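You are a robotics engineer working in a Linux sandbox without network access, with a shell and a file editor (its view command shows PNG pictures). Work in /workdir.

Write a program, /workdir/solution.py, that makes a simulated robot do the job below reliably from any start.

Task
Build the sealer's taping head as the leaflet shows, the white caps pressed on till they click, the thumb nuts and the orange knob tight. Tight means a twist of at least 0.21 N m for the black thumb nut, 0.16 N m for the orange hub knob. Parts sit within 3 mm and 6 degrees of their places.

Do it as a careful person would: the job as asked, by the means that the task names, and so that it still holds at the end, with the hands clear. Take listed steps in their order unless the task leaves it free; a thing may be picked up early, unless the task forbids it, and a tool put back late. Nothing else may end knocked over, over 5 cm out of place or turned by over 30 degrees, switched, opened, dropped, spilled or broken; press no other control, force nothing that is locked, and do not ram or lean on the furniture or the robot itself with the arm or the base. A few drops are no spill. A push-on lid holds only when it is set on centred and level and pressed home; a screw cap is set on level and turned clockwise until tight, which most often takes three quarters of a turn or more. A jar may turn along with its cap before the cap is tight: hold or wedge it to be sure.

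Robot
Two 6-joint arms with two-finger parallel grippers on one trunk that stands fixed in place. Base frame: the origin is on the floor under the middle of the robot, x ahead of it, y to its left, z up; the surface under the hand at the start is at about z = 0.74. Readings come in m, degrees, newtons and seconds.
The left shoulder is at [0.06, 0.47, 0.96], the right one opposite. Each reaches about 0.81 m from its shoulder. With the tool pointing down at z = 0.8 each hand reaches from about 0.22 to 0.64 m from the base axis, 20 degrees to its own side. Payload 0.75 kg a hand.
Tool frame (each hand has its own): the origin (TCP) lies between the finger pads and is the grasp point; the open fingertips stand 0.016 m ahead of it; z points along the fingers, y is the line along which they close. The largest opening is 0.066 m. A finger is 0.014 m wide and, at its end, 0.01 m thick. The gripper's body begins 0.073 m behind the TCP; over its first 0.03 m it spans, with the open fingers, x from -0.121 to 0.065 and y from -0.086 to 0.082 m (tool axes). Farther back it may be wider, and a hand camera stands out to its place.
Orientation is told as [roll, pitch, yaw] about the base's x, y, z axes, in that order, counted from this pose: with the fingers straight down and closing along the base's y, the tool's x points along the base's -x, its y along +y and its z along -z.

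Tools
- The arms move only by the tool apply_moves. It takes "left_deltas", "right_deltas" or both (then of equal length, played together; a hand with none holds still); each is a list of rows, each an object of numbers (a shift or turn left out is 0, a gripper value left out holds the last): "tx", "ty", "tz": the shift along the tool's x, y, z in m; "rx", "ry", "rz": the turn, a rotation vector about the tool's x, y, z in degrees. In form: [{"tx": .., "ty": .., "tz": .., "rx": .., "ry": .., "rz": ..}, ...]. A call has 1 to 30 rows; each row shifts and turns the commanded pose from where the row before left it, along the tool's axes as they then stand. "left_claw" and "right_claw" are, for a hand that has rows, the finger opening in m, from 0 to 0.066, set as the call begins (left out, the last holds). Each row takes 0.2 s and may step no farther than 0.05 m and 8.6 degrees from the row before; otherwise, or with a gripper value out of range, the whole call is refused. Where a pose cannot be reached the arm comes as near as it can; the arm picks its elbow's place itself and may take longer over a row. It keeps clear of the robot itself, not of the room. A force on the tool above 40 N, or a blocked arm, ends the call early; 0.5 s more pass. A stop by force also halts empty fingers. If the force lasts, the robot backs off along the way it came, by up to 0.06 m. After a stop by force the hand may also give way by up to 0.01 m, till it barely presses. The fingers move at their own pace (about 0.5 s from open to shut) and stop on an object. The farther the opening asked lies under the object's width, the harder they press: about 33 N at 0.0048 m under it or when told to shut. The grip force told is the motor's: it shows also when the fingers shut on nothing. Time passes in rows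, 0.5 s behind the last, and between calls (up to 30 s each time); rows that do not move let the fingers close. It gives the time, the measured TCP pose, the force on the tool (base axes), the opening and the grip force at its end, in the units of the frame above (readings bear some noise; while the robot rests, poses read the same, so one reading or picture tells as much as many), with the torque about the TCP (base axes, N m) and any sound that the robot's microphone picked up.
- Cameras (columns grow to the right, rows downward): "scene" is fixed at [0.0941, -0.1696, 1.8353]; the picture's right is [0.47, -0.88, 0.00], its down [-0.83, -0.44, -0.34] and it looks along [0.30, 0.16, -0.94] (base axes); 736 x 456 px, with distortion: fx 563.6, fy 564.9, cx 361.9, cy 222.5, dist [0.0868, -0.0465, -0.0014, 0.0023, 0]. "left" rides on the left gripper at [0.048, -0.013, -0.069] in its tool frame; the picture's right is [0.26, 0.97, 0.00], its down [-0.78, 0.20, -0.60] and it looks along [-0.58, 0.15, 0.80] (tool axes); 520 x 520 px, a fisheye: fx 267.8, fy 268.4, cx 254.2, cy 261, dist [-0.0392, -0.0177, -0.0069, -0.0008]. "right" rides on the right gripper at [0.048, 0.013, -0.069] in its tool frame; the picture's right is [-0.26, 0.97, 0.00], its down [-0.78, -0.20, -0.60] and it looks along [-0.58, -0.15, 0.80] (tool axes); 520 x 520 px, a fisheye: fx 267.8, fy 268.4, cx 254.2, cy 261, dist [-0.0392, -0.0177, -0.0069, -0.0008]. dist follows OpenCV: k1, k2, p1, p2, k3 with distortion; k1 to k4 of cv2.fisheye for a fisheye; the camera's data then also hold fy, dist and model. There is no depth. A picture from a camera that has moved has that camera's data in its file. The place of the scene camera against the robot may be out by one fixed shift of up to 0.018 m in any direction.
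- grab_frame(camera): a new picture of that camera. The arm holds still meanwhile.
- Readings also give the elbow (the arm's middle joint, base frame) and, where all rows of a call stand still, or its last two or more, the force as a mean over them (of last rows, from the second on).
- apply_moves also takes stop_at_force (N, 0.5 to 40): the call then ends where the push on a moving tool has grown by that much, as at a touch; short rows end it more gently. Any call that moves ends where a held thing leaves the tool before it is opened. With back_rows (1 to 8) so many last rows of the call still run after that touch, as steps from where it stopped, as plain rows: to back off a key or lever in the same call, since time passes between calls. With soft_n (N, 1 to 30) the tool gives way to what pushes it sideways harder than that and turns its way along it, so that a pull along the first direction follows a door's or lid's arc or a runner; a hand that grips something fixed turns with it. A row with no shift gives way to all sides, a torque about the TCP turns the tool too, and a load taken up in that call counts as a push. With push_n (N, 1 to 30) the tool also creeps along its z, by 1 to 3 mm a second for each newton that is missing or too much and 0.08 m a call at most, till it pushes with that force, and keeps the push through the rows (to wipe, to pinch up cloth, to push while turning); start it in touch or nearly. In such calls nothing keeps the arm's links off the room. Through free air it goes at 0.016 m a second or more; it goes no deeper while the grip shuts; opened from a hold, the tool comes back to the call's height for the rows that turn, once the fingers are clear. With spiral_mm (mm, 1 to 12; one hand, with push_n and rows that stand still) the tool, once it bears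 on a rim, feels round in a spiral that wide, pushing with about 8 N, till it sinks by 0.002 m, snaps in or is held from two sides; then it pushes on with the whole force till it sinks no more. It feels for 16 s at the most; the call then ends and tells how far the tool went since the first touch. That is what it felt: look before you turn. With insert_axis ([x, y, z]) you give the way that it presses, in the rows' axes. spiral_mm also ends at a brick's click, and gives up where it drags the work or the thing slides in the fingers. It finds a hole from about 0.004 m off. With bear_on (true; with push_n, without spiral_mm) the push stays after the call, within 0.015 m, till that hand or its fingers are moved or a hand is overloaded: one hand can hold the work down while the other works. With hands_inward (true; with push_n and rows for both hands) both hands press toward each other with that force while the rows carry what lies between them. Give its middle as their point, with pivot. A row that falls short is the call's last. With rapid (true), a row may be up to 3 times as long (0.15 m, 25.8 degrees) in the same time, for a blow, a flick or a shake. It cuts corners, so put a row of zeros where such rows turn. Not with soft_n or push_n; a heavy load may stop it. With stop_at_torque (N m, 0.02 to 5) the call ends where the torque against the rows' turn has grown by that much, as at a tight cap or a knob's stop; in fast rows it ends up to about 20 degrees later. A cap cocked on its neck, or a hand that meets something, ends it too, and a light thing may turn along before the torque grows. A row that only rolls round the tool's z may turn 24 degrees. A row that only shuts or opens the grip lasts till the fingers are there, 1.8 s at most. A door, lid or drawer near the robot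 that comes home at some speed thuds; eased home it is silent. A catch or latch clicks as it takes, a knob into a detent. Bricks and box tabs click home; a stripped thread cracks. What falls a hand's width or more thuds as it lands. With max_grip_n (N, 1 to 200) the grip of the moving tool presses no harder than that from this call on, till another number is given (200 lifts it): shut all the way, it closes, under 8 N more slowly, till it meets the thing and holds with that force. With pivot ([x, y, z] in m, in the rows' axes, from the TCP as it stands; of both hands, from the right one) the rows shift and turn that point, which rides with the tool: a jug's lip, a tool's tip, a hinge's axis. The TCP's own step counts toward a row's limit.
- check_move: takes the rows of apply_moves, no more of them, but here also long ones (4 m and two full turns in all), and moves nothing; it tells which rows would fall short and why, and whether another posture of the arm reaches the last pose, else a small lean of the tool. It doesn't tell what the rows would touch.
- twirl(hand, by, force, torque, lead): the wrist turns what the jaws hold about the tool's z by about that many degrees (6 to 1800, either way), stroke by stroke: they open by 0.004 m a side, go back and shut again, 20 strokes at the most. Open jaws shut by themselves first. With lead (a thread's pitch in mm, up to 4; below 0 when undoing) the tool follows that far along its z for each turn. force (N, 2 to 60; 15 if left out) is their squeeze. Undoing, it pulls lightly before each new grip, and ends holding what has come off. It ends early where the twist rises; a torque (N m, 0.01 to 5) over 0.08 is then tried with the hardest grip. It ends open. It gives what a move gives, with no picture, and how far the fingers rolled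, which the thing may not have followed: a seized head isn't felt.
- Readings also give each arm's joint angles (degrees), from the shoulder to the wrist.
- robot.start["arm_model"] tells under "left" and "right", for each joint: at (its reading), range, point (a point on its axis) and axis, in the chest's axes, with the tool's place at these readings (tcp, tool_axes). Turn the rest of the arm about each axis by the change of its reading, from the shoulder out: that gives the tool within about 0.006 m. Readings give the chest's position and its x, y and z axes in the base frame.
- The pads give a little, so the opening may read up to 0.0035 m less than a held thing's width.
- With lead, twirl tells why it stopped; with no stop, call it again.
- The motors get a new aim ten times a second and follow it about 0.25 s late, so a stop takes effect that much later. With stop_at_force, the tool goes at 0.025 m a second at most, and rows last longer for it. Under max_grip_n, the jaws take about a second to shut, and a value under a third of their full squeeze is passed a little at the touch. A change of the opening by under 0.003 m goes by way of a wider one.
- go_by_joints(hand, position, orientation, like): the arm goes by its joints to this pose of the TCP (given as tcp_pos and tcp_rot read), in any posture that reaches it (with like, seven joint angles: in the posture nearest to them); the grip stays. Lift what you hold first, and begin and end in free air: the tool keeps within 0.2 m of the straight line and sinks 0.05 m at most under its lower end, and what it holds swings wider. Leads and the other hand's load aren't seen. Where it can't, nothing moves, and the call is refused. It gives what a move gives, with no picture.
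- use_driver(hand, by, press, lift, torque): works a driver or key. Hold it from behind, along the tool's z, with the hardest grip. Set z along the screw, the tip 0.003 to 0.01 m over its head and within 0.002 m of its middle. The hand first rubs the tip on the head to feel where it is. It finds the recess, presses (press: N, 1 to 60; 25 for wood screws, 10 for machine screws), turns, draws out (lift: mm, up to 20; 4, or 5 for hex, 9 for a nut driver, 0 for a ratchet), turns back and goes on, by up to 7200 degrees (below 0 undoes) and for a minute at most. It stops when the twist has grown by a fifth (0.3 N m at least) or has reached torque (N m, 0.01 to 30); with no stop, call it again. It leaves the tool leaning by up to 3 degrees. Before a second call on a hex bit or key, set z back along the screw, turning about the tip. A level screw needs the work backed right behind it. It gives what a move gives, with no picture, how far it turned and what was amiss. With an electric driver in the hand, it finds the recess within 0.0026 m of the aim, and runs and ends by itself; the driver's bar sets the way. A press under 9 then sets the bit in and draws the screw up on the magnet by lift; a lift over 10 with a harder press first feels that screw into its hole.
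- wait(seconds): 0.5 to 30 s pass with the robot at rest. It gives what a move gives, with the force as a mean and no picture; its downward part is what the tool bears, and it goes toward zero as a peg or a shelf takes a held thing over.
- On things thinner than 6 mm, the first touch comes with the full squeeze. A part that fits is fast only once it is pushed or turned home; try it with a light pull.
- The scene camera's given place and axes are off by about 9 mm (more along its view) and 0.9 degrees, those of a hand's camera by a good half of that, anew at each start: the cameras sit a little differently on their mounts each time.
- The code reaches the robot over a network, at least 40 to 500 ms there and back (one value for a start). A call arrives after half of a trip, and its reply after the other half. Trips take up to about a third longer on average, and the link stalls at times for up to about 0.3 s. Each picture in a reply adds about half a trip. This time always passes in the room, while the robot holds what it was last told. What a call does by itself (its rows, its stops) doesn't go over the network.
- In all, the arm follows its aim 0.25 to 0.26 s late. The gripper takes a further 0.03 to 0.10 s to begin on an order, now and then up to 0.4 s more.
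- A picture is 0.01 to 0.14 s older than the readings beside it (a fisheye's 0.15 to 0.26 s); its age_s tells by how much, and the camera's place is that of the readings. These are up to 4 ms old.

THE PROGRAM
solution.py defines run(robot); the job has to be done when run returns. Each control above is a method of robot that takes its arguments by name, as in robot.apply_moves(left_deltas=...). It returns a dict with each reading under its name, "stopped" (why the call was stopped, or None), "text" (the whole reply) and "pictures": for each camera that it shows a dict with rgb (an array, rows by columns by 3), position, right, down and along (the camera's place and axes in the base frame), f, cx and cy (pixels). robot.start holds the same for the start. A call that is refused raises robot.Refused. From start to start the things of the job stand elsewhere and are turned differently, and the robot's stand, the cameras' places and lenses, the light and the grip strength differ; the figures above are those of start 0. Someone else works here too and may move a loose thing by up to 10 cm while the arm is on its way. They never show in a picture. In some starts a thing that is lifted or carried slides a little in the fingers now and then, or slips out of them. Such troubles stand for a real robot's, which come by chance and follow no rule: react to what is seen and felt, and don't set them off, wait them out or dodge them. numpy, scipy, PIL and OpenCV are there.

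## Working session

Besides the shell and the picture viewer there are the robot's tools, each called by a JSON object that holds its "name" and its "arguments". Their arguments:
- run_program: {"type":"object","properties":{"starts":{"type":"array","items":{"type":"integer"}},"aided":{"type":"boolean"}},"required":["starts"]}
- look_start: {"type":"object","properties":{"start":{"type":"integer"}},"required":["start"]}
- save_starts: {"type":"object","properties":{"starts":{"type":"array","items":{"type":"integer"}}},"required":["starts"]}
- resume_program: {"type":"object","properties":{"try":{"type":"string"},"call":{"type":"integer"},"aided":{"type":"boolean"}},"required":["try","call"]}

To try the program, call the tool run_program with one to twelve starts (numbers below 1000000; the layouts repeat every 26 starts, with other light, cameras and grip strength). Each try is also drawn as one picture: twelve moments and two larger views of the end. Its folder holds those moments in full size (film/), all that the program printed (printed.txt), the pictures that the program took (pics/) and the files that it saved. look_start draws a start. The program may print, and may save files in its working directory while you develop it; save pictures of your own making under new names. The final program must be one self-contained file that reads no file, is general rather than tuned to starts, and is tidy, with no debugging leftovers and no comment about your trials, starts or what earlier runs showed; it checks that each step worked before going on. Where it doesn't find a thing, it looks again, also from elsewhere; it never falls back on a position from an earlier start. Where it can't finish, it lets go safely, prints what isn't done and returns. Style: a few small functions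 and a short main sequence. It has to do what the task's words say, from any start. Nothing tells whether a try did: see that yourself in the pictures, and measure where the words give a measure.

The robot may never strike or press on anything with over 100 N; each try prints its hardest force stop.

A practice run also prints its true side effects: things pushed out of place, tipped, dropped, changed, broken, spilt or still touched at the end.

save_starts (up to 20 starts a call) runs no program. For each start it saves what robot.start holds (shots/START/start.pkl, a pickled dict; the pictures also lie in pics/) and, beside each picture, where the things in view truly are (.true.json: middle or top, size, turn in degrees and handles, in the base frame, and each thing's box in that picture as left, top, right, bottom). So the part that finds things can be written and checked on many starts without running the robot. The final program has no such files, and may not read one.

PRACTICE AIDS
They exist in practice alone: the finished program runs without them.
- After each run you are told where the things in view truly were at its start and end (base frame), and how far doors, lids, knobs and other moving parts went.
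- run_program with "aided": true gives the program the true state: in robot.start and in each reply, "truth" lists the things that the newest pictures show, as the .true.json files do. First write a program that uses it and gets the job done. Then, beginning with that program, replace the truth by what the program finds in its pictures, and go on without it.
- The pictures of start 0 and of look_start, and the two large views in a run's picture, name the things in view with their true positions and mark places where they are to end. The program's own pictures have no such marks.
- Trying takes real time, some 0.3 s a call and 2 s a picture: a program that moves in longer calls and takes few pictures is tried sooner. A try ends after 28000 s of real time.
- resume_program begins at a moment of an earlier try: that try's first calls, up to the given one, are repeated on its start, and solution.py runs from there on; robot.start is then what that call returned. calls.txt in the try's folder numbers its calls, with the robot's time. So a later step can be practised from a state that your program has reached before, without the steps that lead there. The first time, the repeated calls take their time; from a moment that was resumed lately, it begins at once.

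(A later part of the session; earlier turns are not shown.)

```bash
cd /workdir; cat src/a_base.py src/b_parts.py src/c_view.py
```

```text
"""Builds the sealer's taping head. Lengths are in mm and angles in degrees throughout."""
from collections import namedtuple
from contextlib import suppress
from itertools import islice

import cv2
import numpy as np
from numpy.linalg import inv
from scipy.optimize import least_squares
from scipy.spatial.transform import Rotation

cv2.setNumThreads(1)


class Mishap(Exception):
    """A step went wrong and has to be done over."""


class Unfinished(Exception):
    """The job cannot be carried on."""


# ---------------------------------------------------------------- poses

def pose(xyz=(0, 0, 0), rot=np.eye(3)):
    T = np.eye(4)
    T[:3, :3], T[:3, 3] = rot, xyz
    return T


def turn(axes, degrees):
    return Rotation.from_euler(axes, degrees, degrees=True).as_matrix()


def spin(vector):
    return Rotation.from_rotvec(vector, degrees=True).as_matrix()


def spin_of(rot):
    return Rotation.from_matrix(rot).as_rotvec(degrees=True)


def put(T, points):
    return np.asarray(points) @ T[:3, :3].T + T[:3, 3]


def length(v):
    return np.sqrt(np.square(v).sum(-1))


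def unit(v):
    return v / np.maximum(length(v), 1e-9)[..., None]


def ramp(x, zero, one):
    return np.clip((x - zero) / (one - zero), 0, 1)


def grid(*ranges):
    return np.stack(np.meshgrid(*ranges, indexing='ij'), -1).astype(np.float32)


# ---------------------------------------------------------------- shapes

# An upright prism: the rectangle of half sizes hx, hy around (x, y), grown by the radius r.
Solid = namedtuple('Solid', 'colour r z0 z1 x y hx hy yaw', defaults=(0, 0, 0, 0, 0))
FLUSH = ('hole', 'bush', 'core')
CORNERS = np.array([(1, 1), (-1, 1), (-1, -1), (1, -1), (1, 1)])


def outline(solid, step):
    """Points round a prism's cross-section and their outward normals, in the prism's own axes."""
    corners, points, normals = CORNERS * (solid.hx, solid.hy), [], []
    for k in range(4):
        n = int(round(np.pi / 2 * solid.r / step))
        angle = (k + (np.arange(n) + .5) / max(n, 1)) * np.pi / 2
        normals.append(np.c_[np.cos(angle), np.sin(angle)])
        points.append(corners[k] + solid.r * normals[-1])
        n = int(length(corners[k + 1] - corners[k]) / step)
        along = (np.arange(n)[:, None] + .5) / max(n, 1)
        normals.append(np.tile(np.roll([(0, 1), (-1, 0), (0, -1), (1, 0)], -k, 0)[0], (n, 1)))
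        points.append(corners[k] * (1 - along) + corners[k + 1] * along + solid.r * normals[-1])
    return np.vstack(points), np.vstack(normals)


def surface(solid, step=2):
    """Points all over a prism, in its own axes."""
    ring = outline(solid, min(step, solid.r))[0]
    face = grid(*(np.arange(-half, half, step) for half in (solid.hx + solid.r, solid.hy + solid.r))).reshape(-1, 2)
    face = face[length(np.maximum(abs(face) - (solid.hx, solid.hy), 0)) < solid.r]
    levels = np.linspace(solid.z0, solid.z1, int((solid.z1 - solid.z0) / step) + 2)
    return np.vstack([np.c_[points, np.full(len(points), z)]
                      for points, heights in ((ring, levels), (face, levels[[0, -1]])) for z in heights])


class Shape:
    """A rigid body made of prisms, with sample points on its rims and along its rounded sides."""

    def __init__(self, *solids):
        self.solids = solids
        self.frames = np.array([pose((s.x, s.y, 0), turn('z', s.yaw)) for s in solids])
        self.sizes = np.array([(s.r, s.z0, s.z1, s.hx, s.hy) for s in solids], float)
        self.flush = np.array([s.colour in FLUSH for s in solids])
        self.colours = np.array([s.colour for s in solids])
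        rims, sides = [], []
        for k, (s, frame) in enumerate(zip(solids, self.frames)):
            points, normals = outline(s, np.clip((s.r + max(s.hx, s.hy)) / 8, 1.2, 4))
            ones, rot = np.ones(len(points)), frame[:3, :3]
            for z, up in ((s.z1, 1), (s.z0, -1)):
                rims.append(np.c_[put(frame, np.c_[points, z * ones]), normals @ rot.T[:2], up * ones, k * ones])
            for sx, sy in {tuple(c * np.sign((s.hx, s.hy))) for c in CORNERS} if not self.flush[k] else ():
                sides += [(*put(frame, (sx * s.hx, sy * s.hy, z)), *sx * rot[:2, 0], *sy * rot[:2, 1], way, k)
                          for z in np.arange(s.z0 + 1.5, s.z1 - 1, 2) for way in (-1, 1)]
        self.rims, self.sides = np.vstack(rims), np.array(sides).reshape(-1, 9)
        low, high = self.rims[:, :3].min(0), self.rims[:, :3].max(0)
        self.centre, self.radius = (low + high) / 2, length(high - low) / 2
        self.skin = np.vstack([put(frame, surface(s)) for s, frame in zip(solids, self.frames) if s.colour not in FLUSH])
        for s in solids:
            if s.colour == 'hole' and s.r > 10:
                self.skin = self.skin[length(self.skin[:, :2]) > s.r]

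    def distance(self, points):
        """How far the points are from the body, below zero inside it."""
        least = np.inf
        for (r, z0, z1, hx, hy), frame in zip(self.sizes[~self.flush], self.frames[~self.flush]):
            local = put(inv(frame), points)
            across = abs(local[..., :2]) - (hx, hy)
            across = length(np.maximum(across, 0)) + np.minimum(across.max(-1), 0) - r
            along = np.maximum(z0 - local[..., 2], local[..., 2] - z1)
            outside = np.hypot(np.maximum(across, 0), np.maximum(along, 0))
            least = np.minimum(least, outside + np.minimum(np.maximum(across, along), 0))
        return least

    def probes(self, rot):
        """For the body turned by rot: low points just inside its parts of the main colour, and points beside it."""
        points, side, up, owner = np.split(self.rims, (3, 6, 7), 1)
        owner = owner[:, 0].astype(int)
        main, depth = self.colours[owner] == self.colours[0], np.diff(self.sizes[owner, 1:3]) * up * (0, 0, 1)
        inside, outside = (np.vstack([(points + step * side - d)[main] for d in (unit(depth), depth / 3)]) for step in (-2, 5))
        outside = np.vstack([outside, (points - 3 * side + 6 * unit(depth))[main]])
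        beside = abs(np.vstack([side[main], side[main], unit(depth)[main]]) @ rot[2]) < .75
        inside, outside = inside @ rot.T, outside[beside & (self.distance(outside) > 3)] @ rot.T
        if self.colours[0] == 'steel':
            inside = inside[inside[:, 2] > inside[:, 2].max() - 4]
        top = (points @ rot[2]).min() + 66
        return [np.random.default_rng(0).permutation(a[a[:, 2] < top])[:80] for a in (inside, outside)]

    def edges(self, eye):
        """The edge points that face the eye: place, outward normal, prism, and whether it is an outline."""
        points, side, up, owner = np.split(self.rims, (3, 6, 7), 1)
        owner, sight = owner[:, 0].astype(int), eye - points
        face, flank = sight[:, 2] * up[:, 0] > 0, ((sight * side).sum(1) > 0) & ~self.flush[owner]
        normals = unit(np.cross(sight, np.cross((0, 0, 1), side)))
        normals *= np.sign((normals * np.where(face[:, None], side, up * (0, 0, 1))).sum(1))[:, None]
        rims = [a[face | flank] for a in (points, normals, owner, face != flank)]
        centres, first, second, way, owner = np.split(self.sides, (3, 5, 7, 8), 1)
        owner, sight = owner[:, 0].astype(int), eye[:2] - centres[:, :2]
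        radius = self.sizes[owner, 0]
        angle = np.arctan2(sight[:, 1], sight[:, 0]) + way[:, 0] * np.arccos(np.minimum(radius / length(sight), 1))
        normals = np.c_[np.cos(angle), np.sin(angle), 0 * angle]
        keep = (radius < length(sight)) & ((normals[:, :2] * first).sum(1) >= 0) & ((normals[:, :2] * second).sum(1) >= 0)
        sides = [a[keep] for a in (centres + radius[:, None] * normals, normals, owner, keep)]
        return [np.concatenate(pair) for pair in zip(rims, sides)]

    def hides(self, eye, points, owner=-1):
        """Which of the points lie behind or inside the body, seen from the eye."""
        r, z0, z1, hx, hy = self.sizes.T[..., None]
        start = np.einsum('kji,kj->ki', self.frames[:, :3, :3], eye - self.frames[:, :3, 3])[:, None]
        way = (points - eye) @ self.frames[:, :3, :3]
        slab = (np.array([z0 + .3, z1 - .3]) - start[..., 2]) / (way[..., 2] + 1e-9)
        enter, leave = np.maximum(slab.min(0), 0), np.minimum(slab.max(0), 1)
        half, start, way = np.stack([hx, hy], -1), start[..., :2], way[..., :2]
        scaled = way / (half + r[..., None]) ** 2
        nearest = np.clip(-(start * scaled).sum(-1) / ((way * scaled).sum(-1) + 1e-9), enter, leave)
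        inside = length(np.maximum(abs(start + nearest[..., None] * way) - half, 0)) < r - .3
        other = np.arange(len(r))[:, None] != owner
        return ((enter < leave) & inside & other)[~self.flush].any(0)


class Thing:
    """A body of one of the known kinds at a pose in the base frame."""

    def __init__(self, kind, T):
        self.kind, self.T, self.loose, self.support, self.level = kind, T, kind not in FURNITURE, 0, False

    @property
    def shape(self):
        return SHAPES[self.kind]

    @property
    def centre(self):
        return put(self.T, self.shape.centre)


# ---------------------------------------------------------------- the parts, each with z = 0 at its foot

TABLE = 740
POSTS = [(38, 134), (38, -134), (-39, 12)]
AXLES = [(37, 58), (27, 0), (33, -58)]
PIVOTS = [(-15, 100), (-15, -100)]
MAST = (135, -30)
AXLE_AT, BLACK_PIN_AT, BLUE_PIN_AT, LINK_HOLE_AT = 85, -32, 34.5, 103


def roller(colour, radius, height, bore, *more):
    return Shape(Solid(colour, radius, 0, height), Solid('hole', bore, 0, height), *more)


def rubber_roller(colour):
    return Shape(Solid(colour, 24, 1.2, 48.8), Solid('bush', 10.4, 0, 50), Solid('hole', 5.6, 0, 50))


def swing_arm(colour, pin):
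    tail = min(pin, 0)
    return Shape(Solid(colour, 8.9, 0, 5.8, (AXLE_AT + tail) / 2, 0, (AXLE_AT - tail) / 2),
                 Solid(colour, 10.9, 0, 55.8), Solid('hole', 5.8, 0, 55.8),
                 Solid('steel', 4.9, 6, 57.6, AXLE_AT), Solid('steel', 2.7, 58, 65.6, AXLE_AT),
                 Solid('steel', 5.8, 6, 13.8, pin), Solid('steel', 2.9, 14, 28.5, pin))


SHAPES = {
    'plate': Shape(
        Solid('yellow', 8, 12.3, 15.8, 0, 0, 47, 142), Solid('grey', 1, 0, 11.8, 0, 0, 49, 179),
        Solid('grey', 8, 12, 15.8, 102, -30, 46, 14), Solid('steel', 3.8, 16, 91.5, *MAST),
        *(Solid('steel', 3.8, 16, 87.7, *at) for at in POSTS),
        *(Solid('steel', 3.9, 16, 71.6, *at) for at in AXLES),
        *(Solid('steel', 4.9, 16, 71.7, *at) for at in PIVOTS),
        *(Solid('steel', 2.4, 16, 25.4, x, side * y) for x, y in ((-28, 74.5), (-43.5, 99.5)) for side in (1, -1)),
        *(Solid('steel', 2, 16, 20.2, 3, side * 160.5, 6, 13.5) for side in (1, -1))),
    'board': Shape(Solid('wood', .5, 0, 9.5, 0, 0, 164, 99),
                   *(Solid('wood', 2.6, 9.5, 27.5, x, y) for x in (0, 66, 132) for y in (-66, 0, 66) if x or y > 0)),
    'leaflet': Shape(Solid('white', .5, 0, 1, 0, 0, 149.5, 209.5)),
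    'rack': Shape(*(Solid('white', 1, 0, 15.3, x, 0, 6, 84) for x in (65, -65)), Solid('white', .5, 0, 4, 0, 0, 60, 11.3)),
    'cover': Shape(
        Solid('yellow', 8, 0, 3.8, 0, 0, 47, 142), Solid('ruddy', 6, 4, 16, 10), Solid('ruddy', 10.9, 16, 33.6, 10),
        Solid('bush', 1, 3.5, 3.9, -27, -79, 12, 33), *(Solid('hole', 4.6, 0, 3.8, *at) for at in POSTS)),
    'roll': Shape(Solid('brown', 57.9, 0, 48), Solid('core', 40.5, 0, 48), Solid('hole', 37.6, 0, 48)),
    'hub': Shape(Solid('black', 44.9, 0, 3.6), Solid('black', 10.9, 3.6, 65.4), Solid('hole', 4.4, 0, 65.4),
                 *(Solid('black', 2, 3.6, 45.2, *turn('z', a)[:2, 0] * 22, 13, 0, a) for a in (90, 210, 330))),
    'black arm': swing_arm('black', BLACK_PIN_AT),
    'blue arm': swing_arm('blue', BLUE_PIN_AT),
    'link': Shape(Solid('grey', 8.9, 0, 8.8, 0, 0, LINK_HOLE_AT),
                  *(Solid('hole', 4.2, 0, 8.8, side * LINK_HOLE_AT) for side in (1, -1))),
    'red roller': rubber_roller('red'),
    'black roller': rubber_roller('black'),
    'brass roller': roller('brass', 13.8, 53.3, 4.7),
    'white roller': roller('white', 11.9, 53.6, 4.6),
    'knob': Shape(Solid('orange', 17, 7, 19), Solid('orange', 9.4, 0, 7), Solid('hole', 4.3, 0, 19),
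                  *(Solid('orange', 6, 7, 18.2, *turn('z', a)[:2, 0] * 13.4) for a in range(0, 360, 60))),
    'nut': Shape(Solid('black', 13.6, 6.5, 15.7), Solid('black', 8.9, 0, 6.5), Solid('hole', 4.2, 0, 15.7)),
    'cap': Shape(Solid('white', 8.9, 0, 12.1), Solid('hole', 3.6, 0, 8)),
    'tube': roller('steel', 7.9, 59.6, 4.4)}


# ---------------------------------------------------------------- pictures

TABLE_RGB = np.array([96., 116., 100.])


def colour_tables():
    """For each named colour, how well each of 64**3 white-balanced RGB values fits it."""
    rgb = np.indices((64, 64, 64)).reshape(3, -1).T.astype(np.float32) * 4 + 2
    hue, saturation, value = cv2.cvtColor(rgb[None], cv2.COLOR_RGB2HSV)[0].T
    light = rgb.mean(1) + 5
    warmth, greenness = (rgb[:, 0] - rgb[:, 2]) / light, (rgb[:, 1] - rgb[:, ::2].mean(1)) / light
    dark, neutral = ramp(light, 62, 48), ramp(greenness, .12, .08)

    def near(middle, half):
        return ramp(abs((hue - middle + 180) % 360 - 180), half + 5, half)

    tables = {
        'green': ramp(abs(warmth + .02), .16, .1) * (1 - neutral) * (1 - dark),
        'yellow': near(52, 9) * ramp(saturation, .5, .65) * ramp(value, 70, 110),
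        'brass': near(50, 16) * ramp(saturation, .4, .52) * ramp(value, 25, 40),
        'red': near(3, 10) * ramp(saturation, .45, .6) * ramp(value, 40, 60),
        'orange': near(21, 6) * ramp(saturation, .58, .7) * ramp(value, 80, 120),
        'blue': near(222, 15) * ramp(saturation, .2, .35) * ramp(value, 30, 45),
        'wood': near(31, 8) * ramp(saturation, .25, .33) * ramp(saturation, .68, .58) * ramp(value, 60, 85),
        'brown': np.maximum(ramp(warmth, .05, .14) * ramp(light, 150, 125), dark) * ramp(abs(warmth - .2), .45, .35),
        'black': np.maximum(ramp(light, 100, 80) * neutral, dark) * ramp(abs(warmth) * light, 24, 14),
        'white': ramp(light, 70, 110) * ramp(abs(warmth), .42, .3) * neutral,
        'grey': ramp(light, 55, 75) * ramp(abs(warmth), .35, .22) * neutral,
        'steel': 1 + 0 * value, 'hole': 1 + 0 * value}
    tables.update(bush=tables['white'], core=tables['wood'], ruddy=np.maximum(tables['red'], tables['orange']))
    shaded = {'black': np.maximum(ramp(light, 90, 70) * ramp(warmth, .05, .2), ramp(light, 130, 110) * neutral),
              'white': ramp(light, 40, 55) * neutral * ramp(abs(warmth), .5, .35)}
    return tables, {name: np.maximum(table, .8 * shaded.get(name, 0)) for name, table in tables.items()}


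# The second set also allows for shadow and for light cast by the yellow plates.
COLOURS, LENIENT = colour_tables()


class View:
    """A white-balanced picture of a hand's fisheye camera and the camera's pose T."""

    def __init__(self, picture, gain=np.ones(3)):
        self.lens = [np.array(v, np.float32) for v in (
            (picture['f'], picture['fy']), (picture['cx'], picture['cy']), picture['dist'])]
        self.T = pose(1000 * np.array(picture['position']), np.array([picture[k] for k in ('right', 'down', 'along')]).T)
        self.T[:3, :3] = spin(spin_of(self.T[:3, :3]))
        rgb = np.ascontiguousarray(picture['rgb'])
        hue, saturation, value = cv2.split(cv2.cvtColor(rgb, cv2.COLOR_RGB2HSV))
        table = (hue > 45) & (hue < 100) & (saturation > 20) & (value > 45)
        self.gain = TABLE_RGB / np.median(rgb[table], 0) if table.mean() > .02 else gain
        self.rgb = cv2.GaussianBlur(rgb * self.gain.astype(np.float32), (0, 0), .6)
        self.code = np.minimum(self.rgb / 4, 63).astype(np.int32) @ np.array((4096, 64, 1), np.int32)
        self.lit = np.zeros(rgb.shape[:2], np.uint8)
        self.lit[5:-5, 5:-5] = cv2.circle(self.lit.copy(), tuple(map(int, self.lens[1])), 270, 1, -1)[5:-5, 5:-5]
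        self.clear = self.lit

    @property
    def eye(self):
        return self.T[:3, 3]

    def pixels(self, points):
        focus, centre, k = self.lens
        local = ((points - self.eye) @ self.T[:3, :3]).astype(np.float32)
        radius = np.hypot(local[..., 0], local[..., 1]) + 1e-6
        angle = np.minimum(np.arctan2(radius, local[..., 2]), 1.4)
        a2 = angle * angle
        scale = angle * (1 + a2 * (k[0] + a2 * (k[1] + a2 * (k[2] + a2 * k[3])))) / radius
        return local[..., :2] * scale[..., None] * focus + centre

    def at(self, image, pixels):
        index = np.clip(np.rint(pixels), 0, np.array(image.shape[1::-1]) - 1).astype(np.int32)
        return image[index[..., 1], index[..., 0]]

    def blank(self, bodies, margin):
        """Leaves the convex hulls of these sets of points, and nothing else, out of all measurements."""
        self.clear = self.lit.copy()
        for points in bodies:
            hull = cv2.convexHull(np.rint(self.pixels(points)).astype(np.int32))
            cv2.fillConvexPoly(self.clear, hull, 0)
            cv2.polylines(self.clear, [hull], True, 0, 2 * margin)


# Edge points of a model, and for each the picture's edges across it: their offsets in pixels and strengths.
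Trace = namedtuple('Trace', 'points normals scale offsets strengths')


def visible_edges(view, thing, scene):
    """The thing's edge points that no other thing of the scene and no finger hides."""
    eye = put(inv(thing.T), view.eye)
    points, normals, owner, outer = thing.shape.edges(eye)
    seen = ~thing.shape.hides(eye, points, owner)
    points, normals = put(thing.T, points), normals @ thing.T[:3, :3].T
    seen &= view.at(view.clear, view.pixels(points)) > 0
    sight = thing.centre - view.eye
    for other in scene:
        apart = other.centre - view.eye
        apart = length(apart - sight * np.clip(apart @ sight / (sight @ sight), 0, 1))
        if other is not thing and apart < other.shape.radius + thing.shape.radius:
            back = inv(other.T)
            seen[seen] = ~other.shape.hides(put(back, view.eye), put(back, points[seen]))
    return points[seen], normals[seen], thing.shape.colours[owner[seen]], outer[seen]


def trace(view, points, normals, colours, outer, reach):
    """Looks for the edges of the right colour in the picture, up to reach pixels to both sides of each point."""
    if not len(points):
        return Trace(points, normals, np.ones(0), *np.zeros((2, 0, 2 * reach + 1)))
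    pixels = view.pixels(points)
    along = unit(view.pixels(points + .3 * np.cross(unit(points - view.eye), normals)) - pixels)
    across = along[:, ::-1] * np.float32((1, -1))
    scale = ((view.pixels(points + .3 * normals) - pixels) * across).sum(1) / .3
    across *= np.sign(scale)[:, None]
    steps = np.arange(-reach - 4, reach + 3, dtype=np.float32)
    line = pixels[:, None] + steps[:, None] * across[:, None]
    one, two = (cv2.remap(view.rgb, line[:, 2:] + side * along[:, None], None, cv2.INTER_LINEAR) for side in (-.7, .7))
    change = (one + two)[:, 2:] - (one + two)[:, :-2]
    slope, skew = length(change) / 4, length(one - two)[:, 2:-2] / 1.4
    before, peak, after = slope[:, :-2], slope[:, 1:-1], slope[:, 2:]
    offsets = steps[4:-2] + np.clip((after - before) / (2 * (2 * peak - before - after) + 1e-6), -.5, .5)
    grain = 2 + length(one[:, 2:-2]) / 70
    strengths = (peak >= before) * (peak > after) * peak ** 2 / (peak ** 2 + 2 * skew ** 2 + grain ** 2)
    code, (strict, member) = view.at(view.code, line), np.empty((2, *line.shape[:2]), np.float32)
    for colour in set(colours):
        own = colours == colour
        strict[own], member[own] = COLOURS[colour][code[own]], LENIENT[colour][code[own]]
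    inside = np.maximum(member[:, 2:-4], .8 * member[:, :-6])
    plain, hole = np.isin(colours, ('steel', 'hole'))[:, None], (colours == 'hole')[:, None]
    strengths *= np.where(plain, .7, inside * np.where(outer[:, None], 1 - .7 * strict[:, 6:], .6 * member[:, 6:]))
    strengths *= (~hole | (change[:, 1:-1].sum(-1) > 0)) * view.at(view.clear, line[:, 4:-2])
    return Trace(points, normals, abs(scale), offsets, strengths)


def match(found, expected, blur):
    """For each point the edge that best fits the expected offset: how far it is from that, and its weight."""
    miss = found.offsets - expected[:, None]
    weight = found.strengths / (1 + (miss / blur) ** 2) ** 2
    rows, best = np.arange(len(miss)), weight.argmax(1)
    return miss[rows, best], weight[rows, best]


def align(look, frame, spread, reach):
    """The rigid motion that brings a model onto its edges in the pictures.

    look(motion, reach) traces the moved model. The motion is about the given frame, whose three shifts and
    three turns are expected to stay within spread. Also gives the motion's six numbers and their information."""
    x, prior = np.zeros(6), np.diag(np.array(spread, float) ** -2)
    motion, information = np.eye(4), prior
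    for span in [r for r in (40, 20, 10, 5) if r < reach * 1.4] + [3, 2]:
        found = look(motion, span)
        normals, arms = found.normals @ frame[:3, :3], put(inv(frame), found.points) - x[:3]
        slopes = np.c_[normals, np.radians(np.cross(arms, normals))] * found.scale[:, None]
        step = np.zeros(6)
        for blur in span * np.array((1, .7, .5, .5)):
            miss, weight = match(found, slopes @ step, blur)
            weighted = slopes.T * weight / (1 + blur ** 2 / 2)
            information = weighted @ slopes + prior
            step += np.linalg.solve(information, weighted @ miss - prior @ (x + step))
        x += step
        motion = frame @ pose(x[:3], spin(x[3:])) @ inv(frame)
    return motion, x, information


def traced(things, views, scene, reach):
    traces = [trace(view, *visible_edges(view, thing, scene), reach) for view in views for thing in things]
    return Trace(*map(np.concatenate, zip(*traces)))


def fit_things(things, views, scene, spread, reach, frame=None):
    """Moves things, as one body, to where the pictures show them; about the first's centre unless a frame is given."""
    starts = [thing.T for thing in things]

    def look(motion, span):
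        for thing, start in zip(things, starts):
            thing.T = motion @ start
        return traced(things, views, scene, span)

    motion = align(look, pose(things[0].centre) if frame is None else frame, spread, reach)[0]
    for thing, start in zip(things, starts):
        thing.T = motion @ start


def search_fit(things, views, scene, spread, frame, offsets, doubt=.93):
    """Fits things from where they are and from the most promising offsets (in the frame); keeps the best fit."""
    starts = [thing.T for thing in things]

    def shifted(offset):
        for thing, start in zip(things, starts):
            thing.T = frame @ offset @ inv(frame) @ start
        return things

    fits = []
    for k, offset in enumerate([np.eye(4)] + sorted(offsets, key=lambda o: -support(shifted(o), views, scene, 5)[0])[:3]):
        fit_things(shifted(offset), views, scene, spread, 10, frame)
        fits.append((*support(things, views, scene), doubt if k else 1, [thing.T for thing in things]))
    score, _, _, best = max(fits, key=lambda fit: fit[0] * fit[1] ** .5 * fit[2])
    for thing, T in zip(things, best):
        thing.T = T
    return score


def fit_camera(view, things, scene, spread, reach):
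    """Moves the camera to where the things, as the picture shows them, put it."""
    edges = [np.concatenate(part) for part in zip(*(visible_edges(view, thing, scene) for thing in things))]
    start = view.T

    def look(motion, span):
        view.T = inv(motion) @ start
        found = trace(view, *edges, span)
        return found._replace(points=put(motion, found.points), normals=found.normals @ motion[:3, :3].T)

    motion, _, information = align(look, pose(view.eye), spread, reach)
    view.T = inv(motion) @ start
    return information


def support(things, views, scene, reach=2):
    """How well the pictures bear out the things' edges (0 to 1), and how many edge points they show."""
    found = traced(things, views, scene, reach)
    count = len(found.points)
    return match(found, np.zeros(count), reach)[1].sum() / (count + 5), count
```

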